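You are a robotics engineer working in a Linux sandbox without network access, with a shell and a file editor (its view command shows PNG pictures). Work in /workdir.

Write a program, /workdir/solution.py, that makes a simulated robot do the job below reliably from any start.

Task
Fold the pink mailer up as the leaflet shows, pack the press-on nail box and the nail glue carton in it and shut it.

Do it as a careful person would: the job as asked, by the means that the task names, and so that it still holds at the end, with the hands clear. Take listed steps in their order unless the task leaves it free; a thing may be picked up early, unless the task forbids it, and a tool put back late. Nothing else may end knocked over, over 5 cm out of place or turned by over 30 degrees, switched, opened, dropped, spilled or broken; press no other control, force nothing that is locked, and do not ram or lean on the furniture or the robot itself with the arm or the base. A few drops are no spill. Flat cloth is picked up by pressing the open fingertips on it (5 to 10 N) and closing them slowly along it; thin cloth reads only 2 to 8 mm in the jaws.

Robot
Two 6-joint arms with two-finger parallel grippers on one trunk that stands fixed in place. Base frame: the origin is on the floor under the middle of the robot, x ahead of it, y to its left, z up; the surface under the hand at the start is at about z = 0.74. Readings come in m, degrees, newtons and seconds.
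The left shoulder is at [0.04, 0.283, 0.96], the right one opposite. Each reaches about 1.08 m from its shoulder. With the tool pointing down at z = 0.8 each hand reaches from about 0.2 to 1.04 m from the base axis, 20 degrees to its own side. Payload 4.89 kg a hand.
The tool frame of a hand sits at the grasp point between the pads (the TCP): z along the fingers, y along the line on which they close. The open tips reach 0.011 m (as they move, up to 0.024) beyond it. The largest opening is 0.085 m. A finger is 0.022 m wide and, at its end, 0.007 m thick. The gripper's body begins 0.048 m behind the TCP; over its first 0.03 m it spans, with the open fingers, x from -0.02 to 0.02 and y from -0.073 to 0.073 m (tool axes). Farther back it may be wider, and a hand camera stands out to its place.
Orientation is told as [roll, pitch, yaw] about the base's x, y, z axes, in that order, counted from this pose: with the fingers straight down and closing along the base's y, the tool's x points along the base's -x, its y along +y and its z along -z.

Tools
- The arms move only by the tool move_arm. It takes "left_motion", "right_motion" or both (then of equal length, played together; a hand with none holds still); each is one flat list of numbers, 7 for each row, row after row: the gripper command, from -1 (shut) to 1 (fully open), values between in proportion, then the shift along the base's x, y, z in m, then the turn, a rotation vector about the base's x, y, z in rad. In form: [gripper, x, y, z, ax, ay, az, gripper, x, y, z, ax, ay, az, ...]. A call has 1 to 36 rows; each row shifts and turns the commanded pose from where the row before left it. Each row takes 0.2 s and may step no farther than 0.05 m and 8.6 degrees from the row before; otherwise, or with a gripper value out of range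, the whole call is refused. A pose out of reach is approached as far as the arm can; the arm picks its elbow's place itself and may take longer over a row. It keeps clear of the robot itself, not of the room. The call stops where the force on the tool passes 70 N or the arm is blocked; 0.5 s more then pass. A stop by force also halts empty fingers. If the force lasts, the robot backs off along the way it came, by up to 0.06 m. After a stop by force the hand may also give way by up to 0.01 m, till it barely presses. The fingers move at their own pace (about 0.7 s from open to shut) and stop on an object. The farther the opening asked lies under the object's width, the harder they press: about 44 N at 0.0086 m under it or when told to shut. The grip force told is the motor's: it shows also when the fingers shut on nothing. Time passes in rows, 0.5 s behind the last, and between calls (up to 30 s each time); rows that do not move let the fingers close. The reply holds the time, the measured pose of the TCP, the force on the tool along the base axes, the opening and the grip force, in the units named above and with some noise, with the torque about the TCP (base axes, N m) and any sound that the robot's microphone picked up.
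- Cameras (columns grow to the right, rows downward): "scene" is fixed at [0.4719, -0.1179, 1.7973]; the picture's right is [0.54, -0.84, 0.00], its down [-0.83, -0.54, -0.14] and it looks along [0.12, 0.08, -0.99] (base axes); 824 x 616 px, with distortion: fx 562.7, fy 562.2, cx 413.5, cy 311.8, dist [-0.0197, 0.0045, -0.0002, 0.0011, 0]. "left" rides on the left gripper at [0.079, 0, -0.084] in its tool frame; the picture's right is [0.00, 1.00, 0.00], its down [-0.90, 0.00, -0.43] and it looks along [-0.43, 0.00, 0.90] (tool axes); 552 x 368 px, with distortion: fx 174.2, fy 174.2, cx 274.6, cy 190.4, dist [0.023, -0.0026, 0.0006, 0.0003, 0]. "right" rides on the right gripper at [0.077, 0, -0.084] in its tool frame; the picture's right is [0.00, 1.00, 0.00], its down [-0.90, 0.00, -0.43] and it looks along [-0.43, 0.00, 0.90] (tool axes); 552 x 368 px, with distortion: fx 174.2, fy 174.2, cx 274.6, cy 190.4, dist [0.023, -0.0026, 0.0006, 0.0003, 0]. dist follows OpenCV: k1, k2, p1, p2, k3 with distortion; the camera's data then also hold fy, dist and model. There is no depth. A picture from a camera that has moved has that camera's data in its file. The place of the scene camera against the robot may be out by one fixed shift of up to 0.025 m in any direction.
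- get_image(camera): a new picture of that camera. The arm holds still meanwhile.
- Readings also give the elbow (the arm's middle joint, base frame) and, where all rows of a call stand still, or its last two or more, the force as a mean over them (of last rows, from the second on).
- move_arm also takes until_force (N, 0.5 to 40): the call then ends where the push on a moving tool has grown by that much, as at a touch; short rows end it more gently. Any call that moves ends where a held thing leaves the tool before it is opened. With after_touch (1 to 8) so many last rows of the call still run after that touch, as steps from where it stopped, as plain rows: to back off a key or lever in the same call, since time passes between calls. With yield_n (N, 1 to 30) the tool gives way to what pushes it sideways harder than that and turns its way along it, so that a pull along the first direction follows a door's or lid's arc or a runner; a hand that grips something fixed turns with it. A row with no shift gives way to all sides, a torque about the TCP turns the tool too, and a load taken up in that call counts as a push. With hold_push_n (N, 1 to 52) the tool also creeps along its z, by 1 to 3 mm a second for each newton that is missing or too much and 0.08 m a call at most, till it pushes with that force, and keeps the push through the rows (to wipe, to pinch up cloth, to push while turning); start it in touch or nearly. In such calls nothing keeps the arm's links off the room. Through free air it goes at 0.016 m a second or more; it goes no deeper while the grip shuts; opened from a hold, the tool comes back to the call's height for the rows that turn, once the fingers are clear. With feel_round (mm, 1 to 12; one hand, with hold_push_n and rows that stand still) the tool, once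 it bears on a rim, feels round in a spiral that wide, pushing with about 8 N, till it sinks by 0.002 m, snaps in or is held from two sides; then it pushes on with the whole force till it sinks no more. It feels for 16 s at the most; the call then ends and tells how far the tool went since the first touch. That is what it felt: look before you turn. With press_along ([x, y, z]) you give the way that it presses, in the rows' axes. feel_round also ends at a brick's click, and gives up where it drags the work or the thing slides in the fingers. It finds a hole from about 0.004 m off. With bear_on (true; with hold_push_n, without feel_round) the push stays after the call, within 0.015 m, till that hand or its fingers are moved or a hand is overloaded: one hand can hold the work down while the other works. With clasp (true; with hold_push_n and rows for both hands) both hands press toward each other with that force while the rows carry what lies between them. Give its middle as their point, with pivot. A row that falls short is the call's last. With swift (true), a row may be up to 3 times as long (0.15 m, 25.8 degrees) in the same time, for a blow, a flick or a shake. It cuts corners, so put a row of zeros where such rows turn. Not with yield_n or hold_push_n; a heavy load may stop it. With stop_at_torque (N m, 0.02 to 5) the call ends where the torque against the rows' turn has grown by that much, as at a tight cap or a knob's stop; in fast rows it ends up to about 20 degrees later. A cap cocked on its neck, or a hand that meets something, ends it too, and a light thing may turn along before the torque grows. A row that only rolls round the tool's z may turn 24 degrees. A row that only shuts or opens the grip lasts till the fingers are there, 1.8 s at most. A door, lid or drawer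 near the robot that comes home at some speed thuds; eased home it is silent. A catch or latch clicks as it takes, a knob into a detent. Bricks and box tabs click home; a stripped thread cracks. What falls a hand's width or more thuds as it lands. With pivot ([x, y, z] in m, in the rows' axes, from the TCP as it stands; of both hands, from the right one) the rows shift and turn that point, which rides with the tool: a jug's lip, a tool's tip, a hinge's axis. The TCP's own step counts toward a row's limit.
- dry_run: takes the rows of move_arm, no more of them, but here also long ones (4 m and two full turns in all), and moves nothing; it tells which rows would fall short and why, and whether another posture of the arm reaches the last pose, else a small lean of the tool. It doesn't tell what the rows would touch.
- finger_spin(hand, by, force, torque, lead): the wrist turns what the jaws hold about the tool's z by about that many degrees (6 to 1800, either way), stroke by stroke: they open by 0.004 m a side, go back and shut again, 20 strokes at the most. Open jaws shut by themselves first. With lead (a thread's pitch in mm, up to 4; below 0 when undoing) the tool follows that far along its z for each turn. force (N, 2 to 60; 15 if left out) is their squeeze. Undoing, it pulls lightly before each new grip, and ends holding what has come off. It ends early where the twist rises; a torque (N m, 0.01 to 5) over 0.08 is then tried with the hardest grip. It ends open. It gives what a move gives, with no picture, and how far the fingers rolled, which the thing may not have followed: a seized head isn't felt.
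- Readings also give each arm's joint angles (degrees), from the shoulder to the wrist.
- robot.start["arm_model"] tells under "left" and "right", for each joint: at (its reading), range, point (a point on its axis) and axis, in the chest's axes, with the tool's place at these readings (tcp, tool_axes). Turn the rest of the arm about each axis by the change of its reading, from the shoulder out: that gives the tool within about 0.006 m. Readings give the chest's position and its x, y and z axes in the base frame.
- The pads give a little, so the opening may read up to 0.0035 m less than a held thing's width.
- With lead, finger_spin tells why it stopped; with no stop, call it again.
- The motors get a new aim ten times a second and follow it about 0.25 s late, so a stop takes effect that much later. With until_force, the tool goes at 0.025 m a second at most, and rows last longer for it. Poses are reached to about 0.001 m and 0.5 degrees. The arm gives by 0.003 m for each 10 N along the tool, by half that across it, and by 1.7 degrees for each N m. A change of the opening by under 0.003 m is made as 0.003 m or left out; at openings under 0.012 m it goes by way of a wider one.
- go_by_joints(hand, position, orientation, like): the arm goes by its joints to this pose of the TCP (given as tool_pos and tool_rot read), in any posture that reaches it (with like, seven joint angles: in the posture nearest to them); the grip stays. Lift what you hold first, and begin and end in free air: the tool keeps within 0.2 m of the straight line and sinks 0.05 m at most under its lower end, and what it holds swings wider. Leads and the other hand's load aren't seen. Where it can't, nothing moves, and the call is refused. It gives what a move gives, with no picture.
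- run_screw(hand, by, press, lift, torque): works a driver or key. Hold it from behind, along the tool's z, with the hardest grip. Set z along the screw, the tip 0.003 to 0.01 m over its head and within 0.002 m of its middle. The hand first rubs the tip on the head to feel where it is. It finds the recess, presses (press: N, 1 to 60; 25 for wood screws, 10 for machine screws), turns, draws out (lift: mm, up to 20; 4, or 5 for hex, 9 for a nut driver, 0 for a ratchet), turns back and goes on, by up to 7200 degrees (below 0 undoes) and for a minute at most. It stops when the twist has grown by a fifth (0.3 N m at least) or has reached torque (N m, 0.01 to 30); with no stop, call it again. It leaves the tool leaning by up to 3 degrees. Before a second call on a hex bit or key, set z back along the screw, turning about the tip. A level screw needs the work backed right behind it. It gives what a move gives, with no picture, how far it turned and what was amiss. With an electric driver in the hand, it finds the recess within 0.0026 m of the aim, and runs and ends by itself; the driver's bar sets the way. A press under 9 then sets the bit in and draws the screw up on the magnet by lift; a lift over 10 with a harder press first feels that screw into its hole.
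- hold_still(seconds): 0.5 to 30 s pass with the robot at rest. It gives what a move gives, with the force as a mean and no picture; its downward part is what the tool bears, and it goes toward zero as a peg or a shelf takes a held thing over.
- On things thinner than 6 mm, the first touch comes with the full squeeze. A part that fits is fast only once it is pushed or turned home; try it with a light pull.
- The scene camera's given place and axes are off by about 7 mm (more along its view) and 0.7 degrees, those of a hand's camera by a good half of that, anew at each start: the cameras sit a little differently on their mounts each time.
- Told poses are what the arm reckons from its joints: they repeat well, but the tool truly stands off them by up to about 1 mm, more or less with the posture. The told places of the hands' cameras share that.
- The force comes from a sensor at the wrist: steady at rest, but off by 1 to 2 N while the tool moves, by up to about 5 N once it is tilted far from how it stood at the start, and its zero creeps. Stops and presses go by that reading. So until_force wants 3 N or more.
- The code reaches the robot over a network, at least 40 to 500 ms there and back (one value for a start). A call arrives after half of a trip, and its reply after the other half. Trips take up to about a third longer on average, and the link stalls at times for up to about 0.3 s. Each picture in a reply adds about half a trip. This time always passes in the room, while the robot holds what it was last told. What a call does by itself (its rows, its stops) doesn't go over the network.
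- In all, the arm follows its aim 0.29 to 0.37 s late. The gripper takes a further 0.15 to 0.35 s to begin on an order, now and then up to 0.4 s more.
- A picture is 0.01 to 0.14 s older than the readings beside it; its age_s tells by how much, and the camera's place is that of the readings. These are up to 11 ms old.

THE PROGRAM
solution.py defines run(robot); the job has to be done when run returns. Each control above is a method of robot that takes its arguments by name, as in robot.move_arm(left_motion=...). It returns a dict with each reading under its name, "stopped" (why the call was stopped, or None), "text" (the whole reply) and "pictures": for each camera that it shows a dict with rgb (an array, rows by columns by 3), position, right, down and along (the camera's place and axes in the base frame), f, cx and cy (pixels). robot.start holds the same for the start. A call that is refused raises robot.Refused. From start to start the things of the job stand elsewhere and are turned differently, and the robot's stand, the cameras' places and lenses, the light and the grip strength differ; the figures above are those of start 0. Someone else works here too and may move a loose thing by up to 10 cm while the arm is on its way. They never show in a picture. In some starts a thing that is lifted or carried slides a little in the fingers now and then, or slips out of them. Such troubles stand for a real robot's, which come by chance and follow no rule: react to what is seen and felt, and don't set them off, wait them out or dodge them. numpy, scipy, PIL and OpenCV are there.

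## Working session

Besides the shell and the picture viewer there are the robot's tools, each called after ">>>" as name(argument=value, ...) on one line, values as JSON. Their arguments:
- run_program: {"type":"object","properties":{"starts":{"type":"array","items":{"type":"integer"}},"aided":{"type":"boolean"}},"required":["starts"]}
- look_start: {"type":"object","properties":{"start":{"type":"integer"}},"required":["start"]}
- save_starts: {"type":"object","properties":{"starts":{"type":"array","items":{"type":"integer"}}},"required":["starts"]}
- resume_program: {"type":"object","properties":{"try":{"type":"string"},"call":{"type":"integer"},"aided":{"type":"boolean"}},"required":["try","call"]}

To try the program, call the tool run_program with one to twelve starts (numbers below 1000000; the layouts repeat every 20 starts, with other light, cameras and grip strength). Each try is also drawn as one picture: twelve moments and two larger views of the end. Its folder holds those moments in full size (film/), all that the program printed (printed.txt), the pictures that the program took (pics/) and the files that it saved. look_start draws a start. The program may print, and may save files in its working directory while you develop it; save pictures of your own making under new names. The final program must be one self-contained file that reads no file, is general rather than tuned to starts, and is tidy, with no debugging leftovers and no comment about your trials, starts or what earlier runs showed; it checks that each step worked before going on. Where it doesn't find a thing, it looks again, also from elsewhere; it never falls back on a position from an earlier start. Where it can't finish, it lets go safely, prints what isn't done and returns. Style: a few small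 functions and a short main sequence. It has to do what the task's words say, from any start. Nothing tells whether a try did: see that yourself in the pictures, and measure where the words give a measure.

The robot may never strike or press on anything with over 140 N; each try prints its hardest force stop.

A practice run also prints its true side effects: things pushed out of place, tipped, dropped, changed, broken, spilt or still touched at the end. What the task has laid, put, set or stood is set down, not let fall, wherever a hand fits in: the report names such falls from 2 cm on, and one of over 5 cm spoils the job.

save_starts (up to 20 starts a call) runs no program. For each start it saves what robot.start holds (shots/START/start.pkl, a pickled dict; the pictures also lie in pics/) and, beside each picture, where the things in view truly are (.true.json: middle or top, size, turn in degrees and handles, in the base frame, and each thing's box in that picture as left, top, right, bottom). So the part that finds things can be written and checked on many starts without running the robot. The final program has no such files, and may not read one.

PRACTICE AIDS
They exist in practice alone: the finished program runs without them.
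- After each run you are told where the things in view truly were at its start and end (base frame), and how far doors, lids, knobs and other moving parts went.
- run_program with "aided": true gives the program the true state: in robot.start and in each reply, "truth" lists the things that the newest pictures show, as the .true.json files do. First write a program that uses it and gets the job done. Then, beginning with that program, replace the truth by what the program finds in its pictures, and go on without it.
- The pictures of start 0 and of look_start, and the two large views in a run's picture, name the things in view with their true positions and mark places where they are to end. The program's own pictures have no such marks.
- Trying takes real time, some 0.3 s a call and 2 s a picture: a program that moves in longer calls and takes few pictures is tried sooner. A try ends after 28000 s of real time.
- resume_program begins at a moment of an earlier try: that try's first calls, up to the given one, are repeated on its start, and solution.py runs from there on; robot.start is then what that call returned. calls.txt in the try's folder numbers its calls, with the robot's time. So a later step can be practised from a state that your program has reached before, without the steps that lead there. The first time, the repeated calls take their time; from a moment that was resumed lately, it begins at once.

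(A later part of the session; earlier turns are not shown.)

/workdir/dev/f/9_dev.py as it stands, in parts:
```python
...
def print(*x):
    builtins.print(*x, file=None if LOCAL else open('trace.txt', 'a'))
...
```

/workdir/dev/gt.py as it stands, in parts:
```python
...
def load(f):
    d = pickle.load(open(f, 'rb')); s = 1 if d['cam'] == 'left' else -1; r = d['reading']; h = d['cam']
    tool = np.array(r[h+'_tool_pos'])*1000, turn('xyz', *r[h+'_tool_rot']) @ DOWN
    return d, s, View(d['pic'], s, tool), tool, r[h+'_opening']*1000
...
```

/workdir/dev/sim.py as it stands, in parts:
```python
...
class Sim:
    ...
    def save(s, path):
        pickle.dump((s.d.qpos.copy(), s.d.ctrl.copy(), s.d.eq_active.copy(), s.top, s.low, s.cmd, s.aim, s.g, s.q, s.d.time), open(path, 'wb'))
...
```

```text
truly, parts that move: pink mailer left inner wall turns from 90 (shut) to 0 (open) degrees: 0 at the start, 0 to 119.5 on the way, 86.7 at the end; pink mailer left wall top turns from 90 (shut) to 0 (open) degrees: 0 at the start, 0 to 94 on the way, 92.6 at the end; pink mailer right inner wall turns from 90 (shut) to 0 (open) degrees: 0 at the start, 0 to 108.6 on the way, 95.4 at the end; pink mailer right wall top turns from 90 (shut) to 0 (open) degrees: 0 at the start, 0 to 99 on the way, 83.9 at the end; pink mailer left outer wall turns from 90 (shut) to 0 (open) degrees: -0 at the start, -0 to 90.4 on the way, 89.5 at the end; pink mailer right back ear turns from 90 (shut) to 0 (open) degrees: 0 at the start, 0 to 89.8 on the way, 89.5 at the end; pink mailer left back ear turns from 90 (shut) to 0 (open) degrees: 0 at the start, 0 to 90 on the way, 89.5 at the end; pink mailer right outer wall turns from 90 (shut) to 0 (open) degrees: -0 at the start, -0 to 90.3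 on the way, 89.6 at the end
The mailer is folded, packed and shut.

start 129: the program ran to its end; ended at 519 s after 224 calls; force stops 0; side effects: none; picture: runs/039_start129/film.png
truly, at the start (base frame, m): pink mailer middle [0.503, -0.051, 0.741], turned -90.0 degrees; press-on nail box middle [0.596, 0.233, 0.748], turned 58.0 degrees; pink mailer inside top [0.507, -0.051, 0.743], turned -90.0 degrees; nail glue carton middle [0.575, -0.335, 0.748], turned -110.0 degrees; pink mailer right inner wall middle [0.502, -0.239, 0.741], turned to 0.0 degrees (shut 90.0, open 0.0); pink mailer right wall top middle [0.502, -0.207, 0.741], turned to 0.0 degrees (shut 90.0, open 0.0); pink mailer right back ear middle [0.584, -0.165, 0.741], turned to 0.0 degrees (shut 90.0, open 0.0); pink mailer right outer wall middle [0.502, -0.174, 0.741], turned to -0.0 degrees (shut 90.0, open 0.0); pink mailer right lid wing middle [0.668, -0.155, 0.741], turned to 0.0 degrees (shut 90.0, open 0.0); pink mailer right front ear middle [0.42, -0.164, 0.741], turned to -0.0 degrees (shut 90.0, open 0.0); pink mailer back wall middle [0.586, -0.051, 0.741], turned to -0.0 degrees (shut 90.0, open 0.0); pink mailer lid middle [0.668, -0.052, 0.741], turned to -0.0 degrees (shut 90.0, open 0.0); pink mailer left lid wing middle [0.669, 0.052, 0.741], turned to 0.0 degrees (shut 90.0, open 0.0); pink mailer left inner wall middle [0.504, 0.137, 0.741], turned to 0.0 degrees (shut 90.0, open 0.0); pink mailer left back ear middle [0.585, 0.063, 0.741], turned to 0.0 degrees (shut 90.0, open 0.0); pink mailer front wall middle [0.42, -0.05, 0.741], turned to 0.0 degrees (shut 90.0, open 0.0)
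truly, at the end (base frame, m): pink mailer left wall top middle [0.512, 0.048, 0.801], turned to 83.1 degrees (shut 90.0, open 0.0); pink mailer right wall top middle [0.505, -0.132, 0.801], turned to 82.5 degrees (shut 90.0, open 0.0); pink mailer left lid wing middle [0.512, 0.039, 0.777], turned to 91.7 degrees (shut 90.0, open 0.0); pink mailer right lid wing middle [0.506, -0.124, 0.777], turned to 90.6 degrees (shut 90.0, open 0.0); pink mailer left inner wall middle [0.512, 0.044, 0.772], turned to 96.2 degrees (shut 90.0, open 0.0); pink mailer left outer wall middle [0.512, 0.051, 0.771], turned to 89.6 degrees (shut 90.0, open 0.0); pink mailer right inner wall middle [0.505, -0.129, 0.772], turned to 96.8 degrees (shut 90.0, open 0.0); pink mailer right outer wall middle [0.505, -0.136, 0.771], turned to 89.6 degrees (shut 90.0, open 0.0); pink mailer lid middle [0.509, -0.042, 0.798], turned to 91.2 degrees (shut 90.0, open 0.0); pink mailer front wall middle [0.454, -0.04, 0.771], turned to 89.2 degrees (shut 90.0, open 0.0); pink mailer tuck flap middle [0.457, -0.04, 0.77], turned to 88.3 degrees (shut 90.0, open 0.0); pink mailer back wall middle [0.562, -0.044, 0.771], turned to 91.2 degrees (shut 90.0, open 0.0)
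truly, parts that move: pink mailer right inner wall turns from 90 (shut) to 0 (open) degrees: 0 at the start, 0 to 111.1 on the way, 96.8 at the end; pink mailer right wall top turns from 90 (shut) to 0 (open) degrees: 0 at the start, 0 to 92.9 on the way, 82.5 at the end; pink mailer right back ear turns from 90 (shut) to 0 (open) degrees: 0 at the start, 0 to 90 on the way, 89.7 at the end; pink mailer right outer wall turns from 90 (shut) to 0 (open) degrees: -0 at the start, -0 to 90.4 on the way, 89.6 at the end; pink mailer right lid wing turns from 90 (shut) to 0 (open) degrees: 0 at the start, 0 to 172 on the way, 90.6 at the end; pink mailer right front ear turns from 90 (shut) to 0 (open) degrees: -0 at the start, -0 to 89.9 on the way, 89.5 at the end; pink mailer back wall turns from 90 (shut) to 0 (open) degrees: -0 at the start, -0 to 124 on the way, 91.2 at the end; pink mailer lid turns from 90 (shut) to 0 (open) degrees: -0 at the start, -37.2 to 91.3 on the way, 91.2 at the end
The mailer is folded, packed and shut.

start 134: the program ran to its end; ended at 563 s after 229 calls; force stops 0; side effects: none; picture: runs/039_start134/film.png
truly, at the start (base frame, m): pink mailer middle [0.563, 0.069, 0.741], turned -109.0 degrees; press-on nail box middle [0.64, 0.359, 0.748], turned 20.0 degrees; pink mailer inside top [0.567, 0.068, 0.743], turned -109.0 degrees; nail glue carton middle [0.629, -0.221, 0.748], turned -159.0 degrees; pink mailer right inner wall middle [0.502, -0.109, 0.741], turned to 0.0 degrees (shut 90.0, open 0.0); pink mailer right wall top middle [0.513, -0.079, 0.741], turned to 0.0 degrees (shut 90.0, open 0.0); pink mailer right outer wall middle [0.523, -0.047, 0.741], turned to -0.0 degrees (shut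 90.0, open 0.0); pink mailer right back ear middle [0.604, -0.065, 0.741], turned to 0.0 degrees (shut 90.0, open 0.0); pink mailer right lid wing middle [0.687, -0.083, 0.741], turned to 0.0 degrees (shut 90.0, open 0.0); pink mailer right front ear middle [0.449, -0.012, 0.741], turned to -0.0 degrees (shut 90.0, open 0.0); pink mailer left front ear middle [0.522, 0.203, 0.741], turned to -0.0 degrees (shut 90.0, open 0.0); pink mailer left outer wall middle [0.603, 0.185, 0.741], turned to -0.0 degrees (shut 90.0, open 0.0); pink mailer left wall top middle [0.614, 0.216, 0.741], turned to 0.0 degrees (shut 90.0, open 0.0); pink mailer left inner wall middle [0.624, 0.247, 0.741], turned to 0.0 degrees (shut 90.0, open 0.0); pink mailer front wall middle [0.484, 0.096, 0.741], turned to 0.0 degrees (shut 90.0, open 0.0); pink mailer back wall middle [0.642, 0.042, 0.741], turned to -0.0 degrees (shut 90.0, open 0.0)
truly, at the end (base frame, m): pink mailer left wall top middle [0.529, 0.161, 0.8], turned to 91.2 degrees (shut 90.0, open 0.0); pink mailer right wall top middle [0.517, -0.019, 0.8], turned to 92.8 degrees (shut 90.0, open 0.0); pink mailer left lid wing middle [0.53, 0.152, 0.777], turned to 91.8 degrees (shut 90.0, open 0.0); pink mailer right lid wing middle [0.519, -0.01, 0.777], turned to 91.5 degrees (shut 90.0, open 0.0); pink mailer left outer wall middle [0.529, 0.164, 0.771], turned to 89.5 degrees (shut 90.0, open 0.0); pink mailer left inner wall middle [0.529, 0.157, 0.771], turned to 88.1 degrees (shut 90.0, open 0.0); pink mailer right outer wall middle [0.517, -0.022, 0.771], turned to 89.5 degrees (shut 90.0, open 0.0); pink mailer right inner wall middle [0.517, -0.015, 0.771], turned to 86.5 degrees (shut 90.0, open 0.0); pink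 mailer lid middle [0.524, 0.071, 0.798], turned to 91.5 degrees (shut 90.0, open 0.0); pink mailer front wall middle [0.469, 0.075, 0.771], turned to 89.3 degrees (shut 90.0, open 0.0); pink mailer tuck flap middle [0.472, 0.075, 0.77], turned to 88.1 degrees (shut 90.0, open 0.0); pink mailer back wall middle [0.576, 0.068, 0.771], turned to 91.0 degrees (shut 90.0, open 0.0)
truly, parts that move: pink mailer right inner wall turns from 90 (shut) to 0 (open) degrees: 0 at the start, 0 to 111.5 on the way, 86.5 at the end; pink mailer right wall top turns from 90 (shut) to 0 (open) degrees: 0 at the start, 0 to 99.1 on the way, 92.8 at the end; pink mailer right outer wall turns from 90 (shut) to 0 (open) degrees: -0 at the start, -0 to 90.5 on the way, 89.5 at the end; pink mailer right back ear turns from 90 (shut) to 0 (open) degrees: 0 at the start, 0 to 92.2 on the way, 89.5 at the end; pink mailer right lid wing turns from 90 (shut) to 0 (open) degrees: 0 at the start, -1.5 to 172 on the way, 91.5 at the end; pink mailer right front ear turns from 90 (shut) to 0 (open) degrees: -0 at the start, -0 to 92.3 on the way, 89.5 at the end; pink mailer left front ear turns from 90 (shut) to 0 (open) degrees: -0 at the start, -0 to 93.8 on the way, 89.5 at the end; pink mailer left outer wall turns from 90 (shut) to 0 (open) degrees: -0 at the start, -0 to 90.6 on the way, 89.5 at the end
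The mailer is folded, packed and shut.

start 136: the program ran to its end; ended at 561 s after 223 calls; force stops 0; side effects: none; picture: runs/039_start136/film.png
truly, at the start (base frame, m): pink mailer middle [0.445, 0.019, 0.741], turned -96.0 degrees; press-on nail box middle [0.507, 0.37, 0.748], turned 158.0 degrees; pink mailer inside top [0.449, 0.019, 0.743], turned -96.0 degrees; nail glue carton middle [0.521, -0.223, 0.748], turned -101.0 degrees; pink mailer right back ear middle [0.515, -0.102, 0.741], turned to 0.0 degrees (shut 90.0, open 0.0); pink mailer right lid wing middle [0.599, -0.101, 0.741], turned to 0.0 degrees (shut 90.0, open 0.0); pink mailer right outer wall middle [0.432, -0.103, 0.741], turned to -0.0 degrees (shut 90.0, open 0.0); pink mailer right wall top middle [0.428, -0.136, 0.741], turned to 0.0 degrees (shut 90.0, open 0.0); pink mailer right inner wall middle [0.425, -0.168, 0.741], turned to 0.0 degrees (shut 90.0, open 0.0); pink mailer back wall middle [0.528, 0.01, 0.741], turned to -0.0 degrees (shut 90.0, open 0.0); pink mailer lid middle [0.61, 0.002, 0.741], turned to -0.0 degrees (shut 90.0, open 0.0); pink mailer tuck flap middle [0.687, -0.007, 0.741], turned to -0.0 degrees (shut 90.0, open 0.0); pink mailer right front ear middle [0.351, -0.085, 0.741], turned to -0.0 degrees (shut 90.0, open 0.0); pink mailer front wall middle [0.362, 0.028, 0.741], turned to 0.0 degrees (shut 90.0, open 0.0); leaflet middle [0.863, -0.043, 0.873], turned -88.0 degrees; pink mailer left lid wing middle [0.621, 0.105, 0.741], turned to 0.0 degrees (shut 90.0, open 0.0)
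truly, at the end (base frame, m): pink mailer right wall top middle [0.494, -0.015, 0.8], turned to 93.0 degrees (shut 90.0, open 0.0); pink mailer left wall top middle [0.501, 0.166, 0.801], turned to 89.9 degrees (shut 90.0, open 0.0); pink mailer right lid wing middle [0.495, -0.006, 0.777], turned to 91.8 degrees (shut 90.0, open 0.0); pink mailer left lid wing middle [0.501, 0.157, 0.777], turned to 91.7 degrees (shut 90.0, open 0.0); pink mailer right outer wall middle [0.494, -0.018, 0.771], turned to 89.5 degrees (shut 90.0, open 0.0); pink mailer left outer wall middle [0.501, 0.169, 0.771], turned to 89.5 degrees (shut 90.0, open 0.0); pink mailer right inner wall middle [0.494, -0.011, 0.771], turned to 86.3 degrees (shut 90.0, open 0.0); pink mailer left inner wall middle [0.501, 0.162, 0.772], turned to 89.4 degrees (shut 90.0, open 0.0); pink mailer lid middle [0.498, 0.076, 0.798], turned to 91.3 degrees (shut 90.0, open 0.0); pink mailer front wall middle [0.443, 0.078, 0.771], turned to 89.2 degrees (shut 90.0, open 0.0); pink mailer tuck flap middle [0.446, 0.077, 0.77], turned to 88.3 degrees (shut 90.0, open 0.0); pink mailer back wall middle [0.551, 0.074, 0.771], turned to 91.2 degrees (shut 90.0, open 0.0); leaflet middle [0.863, -0.043, 0.873], turned -88.0 degrees
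truly, parts that move: pink mailer right back ear turns from 90 (shut) to 0 (open) degrees: 0 at the start, 0 to 90 on the way, 89.5 at the end; pink mailer right lid wing turns from 90 (shut) to 0 (open) degrees: 0 at the start, -1.4 to 172 on the way, 91.8 at the end; pink mailer right outer wall turns from 90 (shut) to 0 (open) degrees: -0 at the start, -0 to 90.4 on the way, 89.5 at the end; pink mailer right wall top turns from 90 (shut) to 0 (open) degrees: 0 at the start, 0 to 99 on the way, 93 at the end; pink mailer right inner wall turns from 90 (shut) to 0 (open) degrees: 0 at the start, 0 to 106.8 on the way, 86.3 at the end; pink mailer back wall turns from 90 (shut) to 0 (open) degrees: -0 at the start, -0 to 124.1 on the way, 91.2 at the end; pink mailer lid turns from 90 (shut) to 0 (open) degrees: -0 at the start, -34.8 to 91.3 on the way, 91.3 at the end; pink mailer tuck flap turns from 90 (shut) to 0 (open) degrees: -0 at the start, -0.5 to 110.7 on the way, 88.3 at the end
The mailer is folded, packed and shut.
```

```bash
cd /workdir; md5sum solution.py dev/final_039.py; for r in runs/039_*; do echo ${r##*start} pics $(ls $r/pics/*.png | wc -l) $(cat $r/printed.txt | tr '\n' '|' | cut -c1-150); done; ls runs/039_start122/pics | grep png | tr '\n' ' '; echo; python3 - <<'E'
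import glob,json,cv2,numpy as np
T=[];S=[]
for r in sorted(glob.glob('/workdir/runs/039_start*')):
    P=sorted(glob.glob(r+'/pics/*.png')); seq=''; best=None
    for p in P:
        j=json.load(open(p[:-4]+'.json')); z=j['position'][2]-.74
        seq+=f"{p.split('_')[-1][0]}{z*100:.0f} "
        if p.endswith('left.png') and .215<z<.235: best=p
    if r[-3:] in('122','125','128','135'): print(r[-3:],seq)
    im=np.uint8(np.clip(cv2.imread(best)[60:260,130:420]*1.4,0,255)); cv2.putText(im,r[-3:],(4,16),0,.6,(0,255,255),2)
    e=cv2.imread(P[-1])[60:260,130:420]; e=np.uint8(np.clip(e*1.3,0,255)); T.append(np.vstack([im,e]))
cv2.imwrite('/workdir/view/a.png',cv2.resize(np.vstack([np.hstack(T[i:i+6]) for i in (0,6)]),None,fx=.9,fy=.9,interpolation=cv2.INTER_AREA))
E
```

```text
d2f867e6d49fd068817a6d2ec6c879a9  solution.py
d2f867e6d49fd068817a6d2ec6c879a9  dev/final_039.py
122 pics 48 The mailer is folded, packed and shut.|
125 pics 50 The mailer is folded, packed and shut.|
127 pics 48 The mailer is folded, packed and shut.|
128 pics 52 The mailer is folded, packed and shut.|
129 pics 48 The mailer is folded, packed and shut.|
130 pics 49 The mailer is folded, packed and shut.|
133 pics 48 The mailer is folded, packed and shut.|
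134 pics 50 The mailer is folded, packed and shut.|
135 pics 52 The mailer is folded, packed and shut.|
136 pics 48 The mailer is folded, packed and shut.|
137 pics 48 The mailer is folded, packed and shut.|
138 pics 48 The mailer is folded, packed and shut.|
000_left.png 000_right.png 000_scene.png 002_left.png 003_right.png 006_left.png 007_right.png 009_left.png 010_right.png 037_left.png 038_right.png 052_left.png 064_left.png 065_right.png 073_left.png 074_right.png 087_left.png 088_right.png 099_left.png 100_right.png 112_left.png 113_right.png 124_right.png 152_left.png 153_right.png 187_left.png 188_right.png 194_left.png 195_right.png 197_right.png 199_right.png 205_right.png 209_right.png 211_left.png 212_right.png 214_left.png 216_left.png 222_left.png 226_left.png 228_left.png 229_right.png 237_left.png 238_right.png 246_left.png 247_right.png 257_right.png 266_left.png 267_right.png 
122 l33 r42 s60 l41 r40 l28 r28 l29 r29 l29 r29 l29 l29 r29 l29 r29 l29 r29 l29 r29 l29 r29 r29 l29 r29 l29 r29 l29 r29 r34 r15 r18 r25 l29 r29 l34 l15 l19 l24 l29 r29 l29 r29 l29 r29 r29 l29 r29 [ WARN:0@0.077] global loadsave.cpp:275 findDecoder imread_(''): can't open/read file: check file path/integrity
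Traceback (most recent call last):
  File "<stdin>", line 10, in <module>
TypeError: 'NoneType' object is not subscriptable
```

View /workdir/view/a.png

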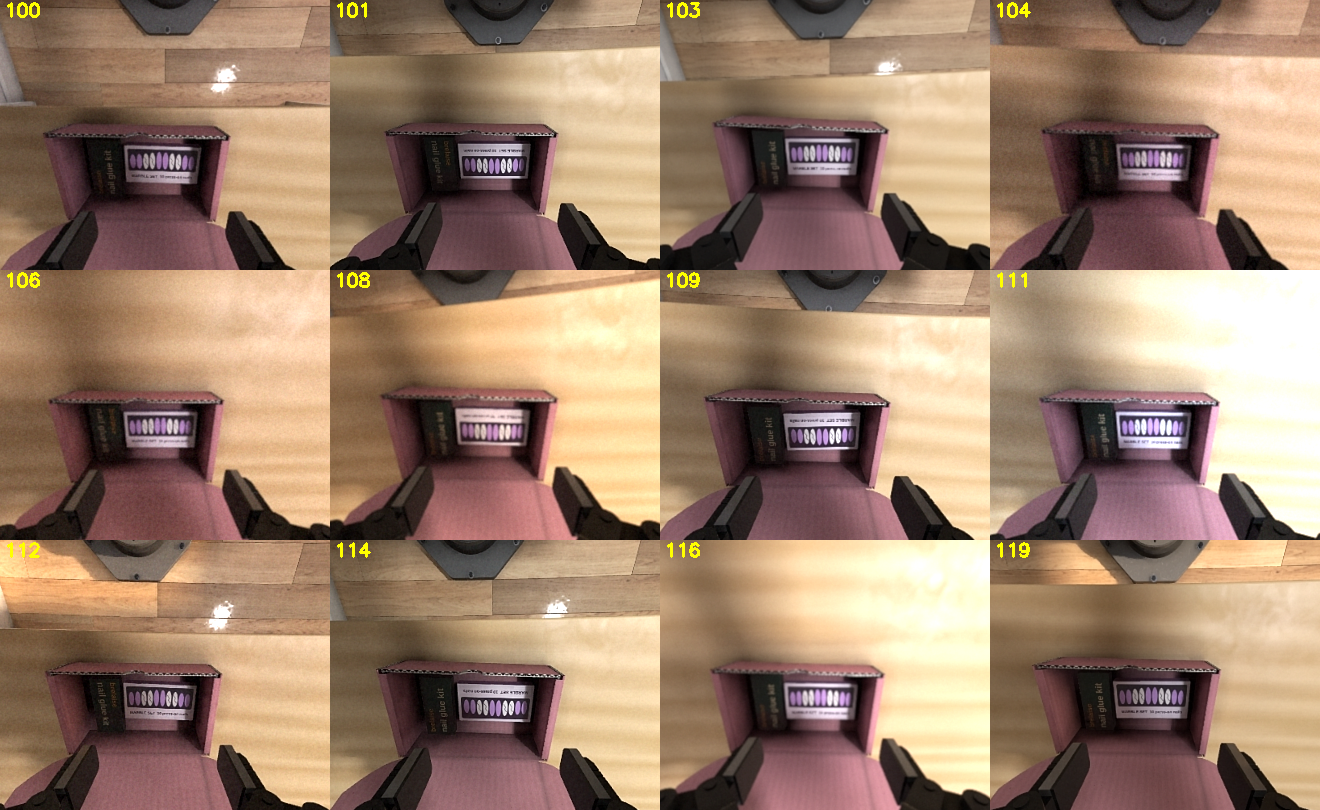

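```bash
cd /workdir; md5sum solution.py dev/final_039.py; ls -d runs/039* ; ls runs/039_start122/pics | head -120 | tr '\n' ' '
```

```text
d2f867e6d49fd068817a6d2ec6c879a9  solution.py
d2f867e6d49fd068817a6d2ec6c879a9  dev/final_039.py
runs/039_start122
runs/039_start125
runs/039_start127
runs/039_start128
runs/039_start129
runs/039_start130
runs/039_start133
runs/039_start134
runs/039_start135
runs/039_start136
runs/039_start137
runs/039_start138
000_left.json 000_left.png 000_right.json 000_right.png 000_scene.json 000_scene.png 002_left.json 002_left.png 003_right.json 003_right.png 006_left.json 006_left.png 007_right.json 007_right.png 009_left.json 009_left.png 010_right.json 010_right.png 037_left.json 037_left.png 038_right.json 038_right.png 052_left.json 052_left.png 064_left.json 064_left.png 065_right.json 065_right.png 073_left.json 073_left.png 074_right.json 074_right.png 087_left.json 087_left.png 088_right.json 088_right.png 099_left.json 099_left.png 100_right.json 100_right.png 112_left.json 112_left.png 113_right.json 113_right.png 124_right.json 124_right.png 152_left.json 152_left.png 153_right.json 153_right.png 187_left.json 187_left.png 188_right.json 188_right.png 194_left.json 194_left.png 195_right.json 195_right.png 197_right.json 197_right.png 199_right.json 199_right.png 205_right.json 205_right.png 209_right.json 209_right.png 211_left.json 211_left.png 212_right.json 212_right.png 214_left.json 214_left.png 216_left.json 216_left.png 222_left.json 222_left.png 226_left.json 226_left.png 228_left.json 228_left.png 229_right.json 229_right.png 237_left.json 237_left.png 238_right.json 238_right.png 246_left.json 246_left.png 247_right.json 247_right.png 257_right.json 257_right.png 266_left.json 266_left.png 267_right.json 267_right.png 
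```

```bash
cd /workdir; cat > dev/seq039.py <<'E'
import glob,json,os
for d in sorted(glob.glob('runs/039_start*')):
    out=[]
    for f in sorted(glob.glob(d+'/pics/*.png')):
        j=f[:-4]+'.json'
        if not os.path.exists(j): continue
        m=json.load(open(j))
        p=m.get('position') or m.get('camera',{}).get('position')
        n=os.path.basename(f)[:-4]
        out.append('%s%s:%d'%(n.split('_')[0],n.split('_')[1][0],round(100*(p[2]-0.74))))
    print(d,len(out)); print('  ',' '.join(out))
E
python3 dev/seq039.py
```

```text
runs/039_start122 48
   000l:33 000r:42 000s:60 002l:41 003r:40 006l:28 007r:28 009l:29 010r:29 037l:29 038r:29 052l:29 064l:29 065r:29 073l:29 074r:29 087l:29 088r:29 099l:29 100r:29 112l:29 113r:29 124r:29 152l:29 153r:29 187l:29 188r:29 194l:29 195r:29 197r:34 199r:15 205r:18 209r:25 211l:29 212r:29 214l:34 216l:15 222l:19 226l:24 228l:29 229r:29 237l:29 238r:29 246l:29 247r:29 257r:29 266l:29 267r:29
runs/039_start125 50
   000l:36 000r:33 000s:64 002l:41 003r:40 006l:28 007r:28 009l:29 010r:29 049l:29 050r:29 064r:29 076l:29 077r:29 085l:29 086r:29 098l:29 099r:29 110l:29 111r:29 123l:29 124r:29 135r:29 160l:29 161r:29 192l:29 193r:29 220l:29 221r:29 227l:29 228r:29 230r:33 232r:15 237r:18 242r:24 244l:29 245r:29 247l:34 249l:15 254l:19 259l:25 261l:29 262r:29 269l:29 270r:29 278l:29 279r:29 289r:29 298l:29 299r:29
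runs/039_start127 48
   000l:38 000r:34 000s:89 002l:41 003r:40 006l:28 007r:28 009l:29 010r:29 046l:29 047r:29 061l:29 074l:29 075r:29 083l:29 084r:29 095l:29 096r:29 108l:29 109r:29 120l:29 121r:29 132l:29 157l:29 158r:29 186l:29 187r:29 193l:29 194r:29 196r:34 198r:15 203r:18 208r:24 210l:29 211r:29 213l:33 215l:15 221l:19 225l:24 227l:29 228r:29 236l:29 237r:29 245l:29 246r:29 256l:29 265l:29 266r:29
runs/039_start128 52
   000l:42 000r:42 000s:70 002l:41 003r:40 006l:28 007r:28 009l:29 010r:29 045l:29 046r:29 090l:29 091r:29 103r:29 114l:29 116r:29 123l:29 124r:29 135l:29 136r:29 147l:29 148r:29 159l:29 160r:29 170r:29 196l:29 197r:29 227l:29 228r:29 255l:29 256r:29 262l:29 263r:29 265r:33 267r:15 272r:18 277r:24 279l:29 280r:29 282l:33 284l:15 289l:19 294l:24 296l:29 297r:29 304l:29 305r:29 313l:29 314r:29 324r:29 332l:29 333r:29
runs/039_start129 48
   000l:38 000r:33 000s:91 002l:41 003r:40 006l:28 007r:28 009l:29 010r:29 048l:29 049r:29 063l:29 075l:29 076r:29 084l:29 085r:29 096l:29 097r:29 109l:29 110r:29 121l:29 122r:29 133l:29 158l:29 159r:29 187l:29 188r:29 194l:29 195r:29 197r:33 199r:15 204r:18 209r:24 211l:29 212r:29 214l:33 216l:15 222l:19 226l:24 228l:29 229r:29 237l:29 238r:29 246l:29 247r:29 257l:29 266l:29 267r:29
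runs/039_start130 49
   000l:35 000r:38 000s:90 002l:41 003r:40 006l:28 007r:28 009l:29 010r:29 047l:29 048r:29 061l:29 075l:29 076r:29 084l:29 085r:29 096l:29 097r:29 109l:29 110r:29 121l:29 122r:29 133l:29 158l:29 159r:29 193l:29 194r:29 200l:29 201r:29 203r:33 205r:15 211r:18 215r:25 217l:29 218r:29 220l:34 223l:15 225l:16 230l:19 235l:25 237l:29 238r:29 246l:29 247r:29 254l:29 255r:29 265l:29 274l:29 275r:29
runs/039_start133 48
   000l:32 000r:37 000s:99 002l:41 003r:40 006l:28 007r:28 009l:29 010r:29 037l:29 038r:29 052l:29 064l:29 065r:29 073l:29 074r:29 086l:29 087r:29 098l:29 099r:29 111l:29 112r:29 123r:29 149l:29 150r:29 183l:29 184r:29 190l:29 191r:29 193r:33 195r:15 201r:18 205r:24 207l:29 208r:29 210l:34 212l:15 218l:19 222l:25 224l:29 225r:29 233l:29 234r:29 242l:29 243r:29 253r:29 262l:29 263r:29
runs/039_start134 50
   000l:39 000r:32 000s:61 002l:41 003r:40 006l:28 007r:28 009l:29 010r:29 037l:29 038r:29 052r:29 065l:29 066r:29 074l:29 075r:29 087l:29 088r:29 099l:29 100r:29 112l:29 113r:29 124r:29 152l:29 153r:29 187l:29 188r:29 194l:29 195r:29 197r:33 199r:15 205r:18 209r:25 211l:29 212r:29 215l:34 217l:15 222l:19 227l:25 229l:29 230r:29 238l:29 239r:29 247l:29 248r:29 258r:29 266l:29 267r:29 272l:29 273r:29
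runs/039_start135 52
   000l:36 000r:40 000s:62 002l:41 003r:40 006l:28 007r:28 009l:29 010r:29 048l:29 049r:29 063l:29 075l:29 076r:29 084l:29 085r:29 096l:29 097r:29 109l:29 110r:29 121l:29 122r:29 133r:29 158l:29 159r:29 191l:29 192r:29 198l:29 199r:29 201r:34 203r:15 209r:18 213r:25 215l:29 216r:29 218l:34 221l:15 226l:19 230l:24 233l:29 234r:29 241l:29 242r:29 250l:29 251r:29 261r:29 271l:29 272r:29 280r:29 287r:29 295l:29 296r:29
runs/039_start136 48
   000l:39 000r:39 000s:78 002l:41 003r:40 006l:28 007r:28 009l:29 010r:29 039l:29 040r:29 054r:29 067l:29 068r:29 076l:29 077r:29 089l:29 090r:29 101l:29 102r:29 114l:29 115r:29 126r:29 151l:29 152r:29 186l:29 187r:29 193l:29 194r:29 196r:33 198r:15 203r:18 208r:24 210l:29 211r:29 213l:33 215l:15 221l:19 225l:24 227l:29 228r:29 236l:29 237r:29 245l:29 246r:29 256r:29 266l:29 267r:29
runs/039_start137 48
   000l:37 000r:32 000s:81 002l:41 003r:40 006l:28 007r:28 009l:29 011r:29 049l:29 050r:29 064r:29 077l:29 078r:29 086l:29 087r:29 098l:29 099r:29 111l:29 112r:29 123l:29 124r:29 135r:29 160l:29 161r:29 190l:29 191r:29 196l:29 197r:29 200r:33 202r:15 207r:18 212r:24 214l:29 215r:29 217l:34 219l:15 225l:19 229l:25 231l:29 232r:29 240l:29 241r:29 249l:29 250r:29 260r:29 270l:29 271r:29
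runs/039_start138 48
   000l:36 000r:38 000s:153 002l:41 003r:40 006l:28 007r:28 009l:29 010r:29 037l:29 038r:29 051l:29 063l:29 064r:29 072l:29 073r:29 084l:29 085r:29 097l:29 098r:29 109l:29 110r:29 121l:29 147l:29 148r:29 181l:29 182r:29 188l:29 189r:29 191r:34 193r:15 199r:18 203r:24 205l:29 206r:29 208l:34 210l:15 216l:19 220l:25 222l:29 223r:29 231l:29 232r:29 240l:29 241r:29 251l:29 260l:29 261r:29
```

```bash
cd /workdir; cat > dev/sheet039.py <<'E'
import glob,json,os
from PIL import Image, ImageDraw
def pics(d):
    o=[]
    for f in sorted(glob.glob(d+'/pics/*.png')):
        m=json.load(open(f[:-4]+'.json'))
        p=m.get('position') or m['camera']['position']
        o.append((f,p[2]-0.74))
    return o
ds=sorted(glob.glob('runs/039_start*'))
for name,pick in (('tray039',lambda P:[f for f,h in P if f.endswith('left.png') and 0.225<h<0.262][-1]),
                  ('end039',lambda P:[f for f,h in P if f.endswith('left.png')][-1])):
    W,H=552,368
    S=Image.new('RGB',(W*3,H*4))
    for i,d in enumerate(ds):
        f=pick(pics(d))
        im=Image.open(f).convert('RGB')
        if name=='tray039':
            im=im.crop((138,60,414,244)).resize((W,H),Image.LANCZOS)
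        ImageDraw.Draw(im).text((4,4),d[-3:]+' '+os.path.basename(f),fill=(255,255,0))
        S.paste(im,((i%3)*W,(i//3)*H))
    S.save('view/%s.png'%name)
E
python3 dev/sheet039.py; ls -la view/tray039.png view/end039.png
```

```text
-rw-r--r-- 1 agent agent 2993758 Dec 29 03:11 view/end039.png
-rw-r--r-- 1 agent agent 2062587 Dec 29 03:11 view/tray039.png
```

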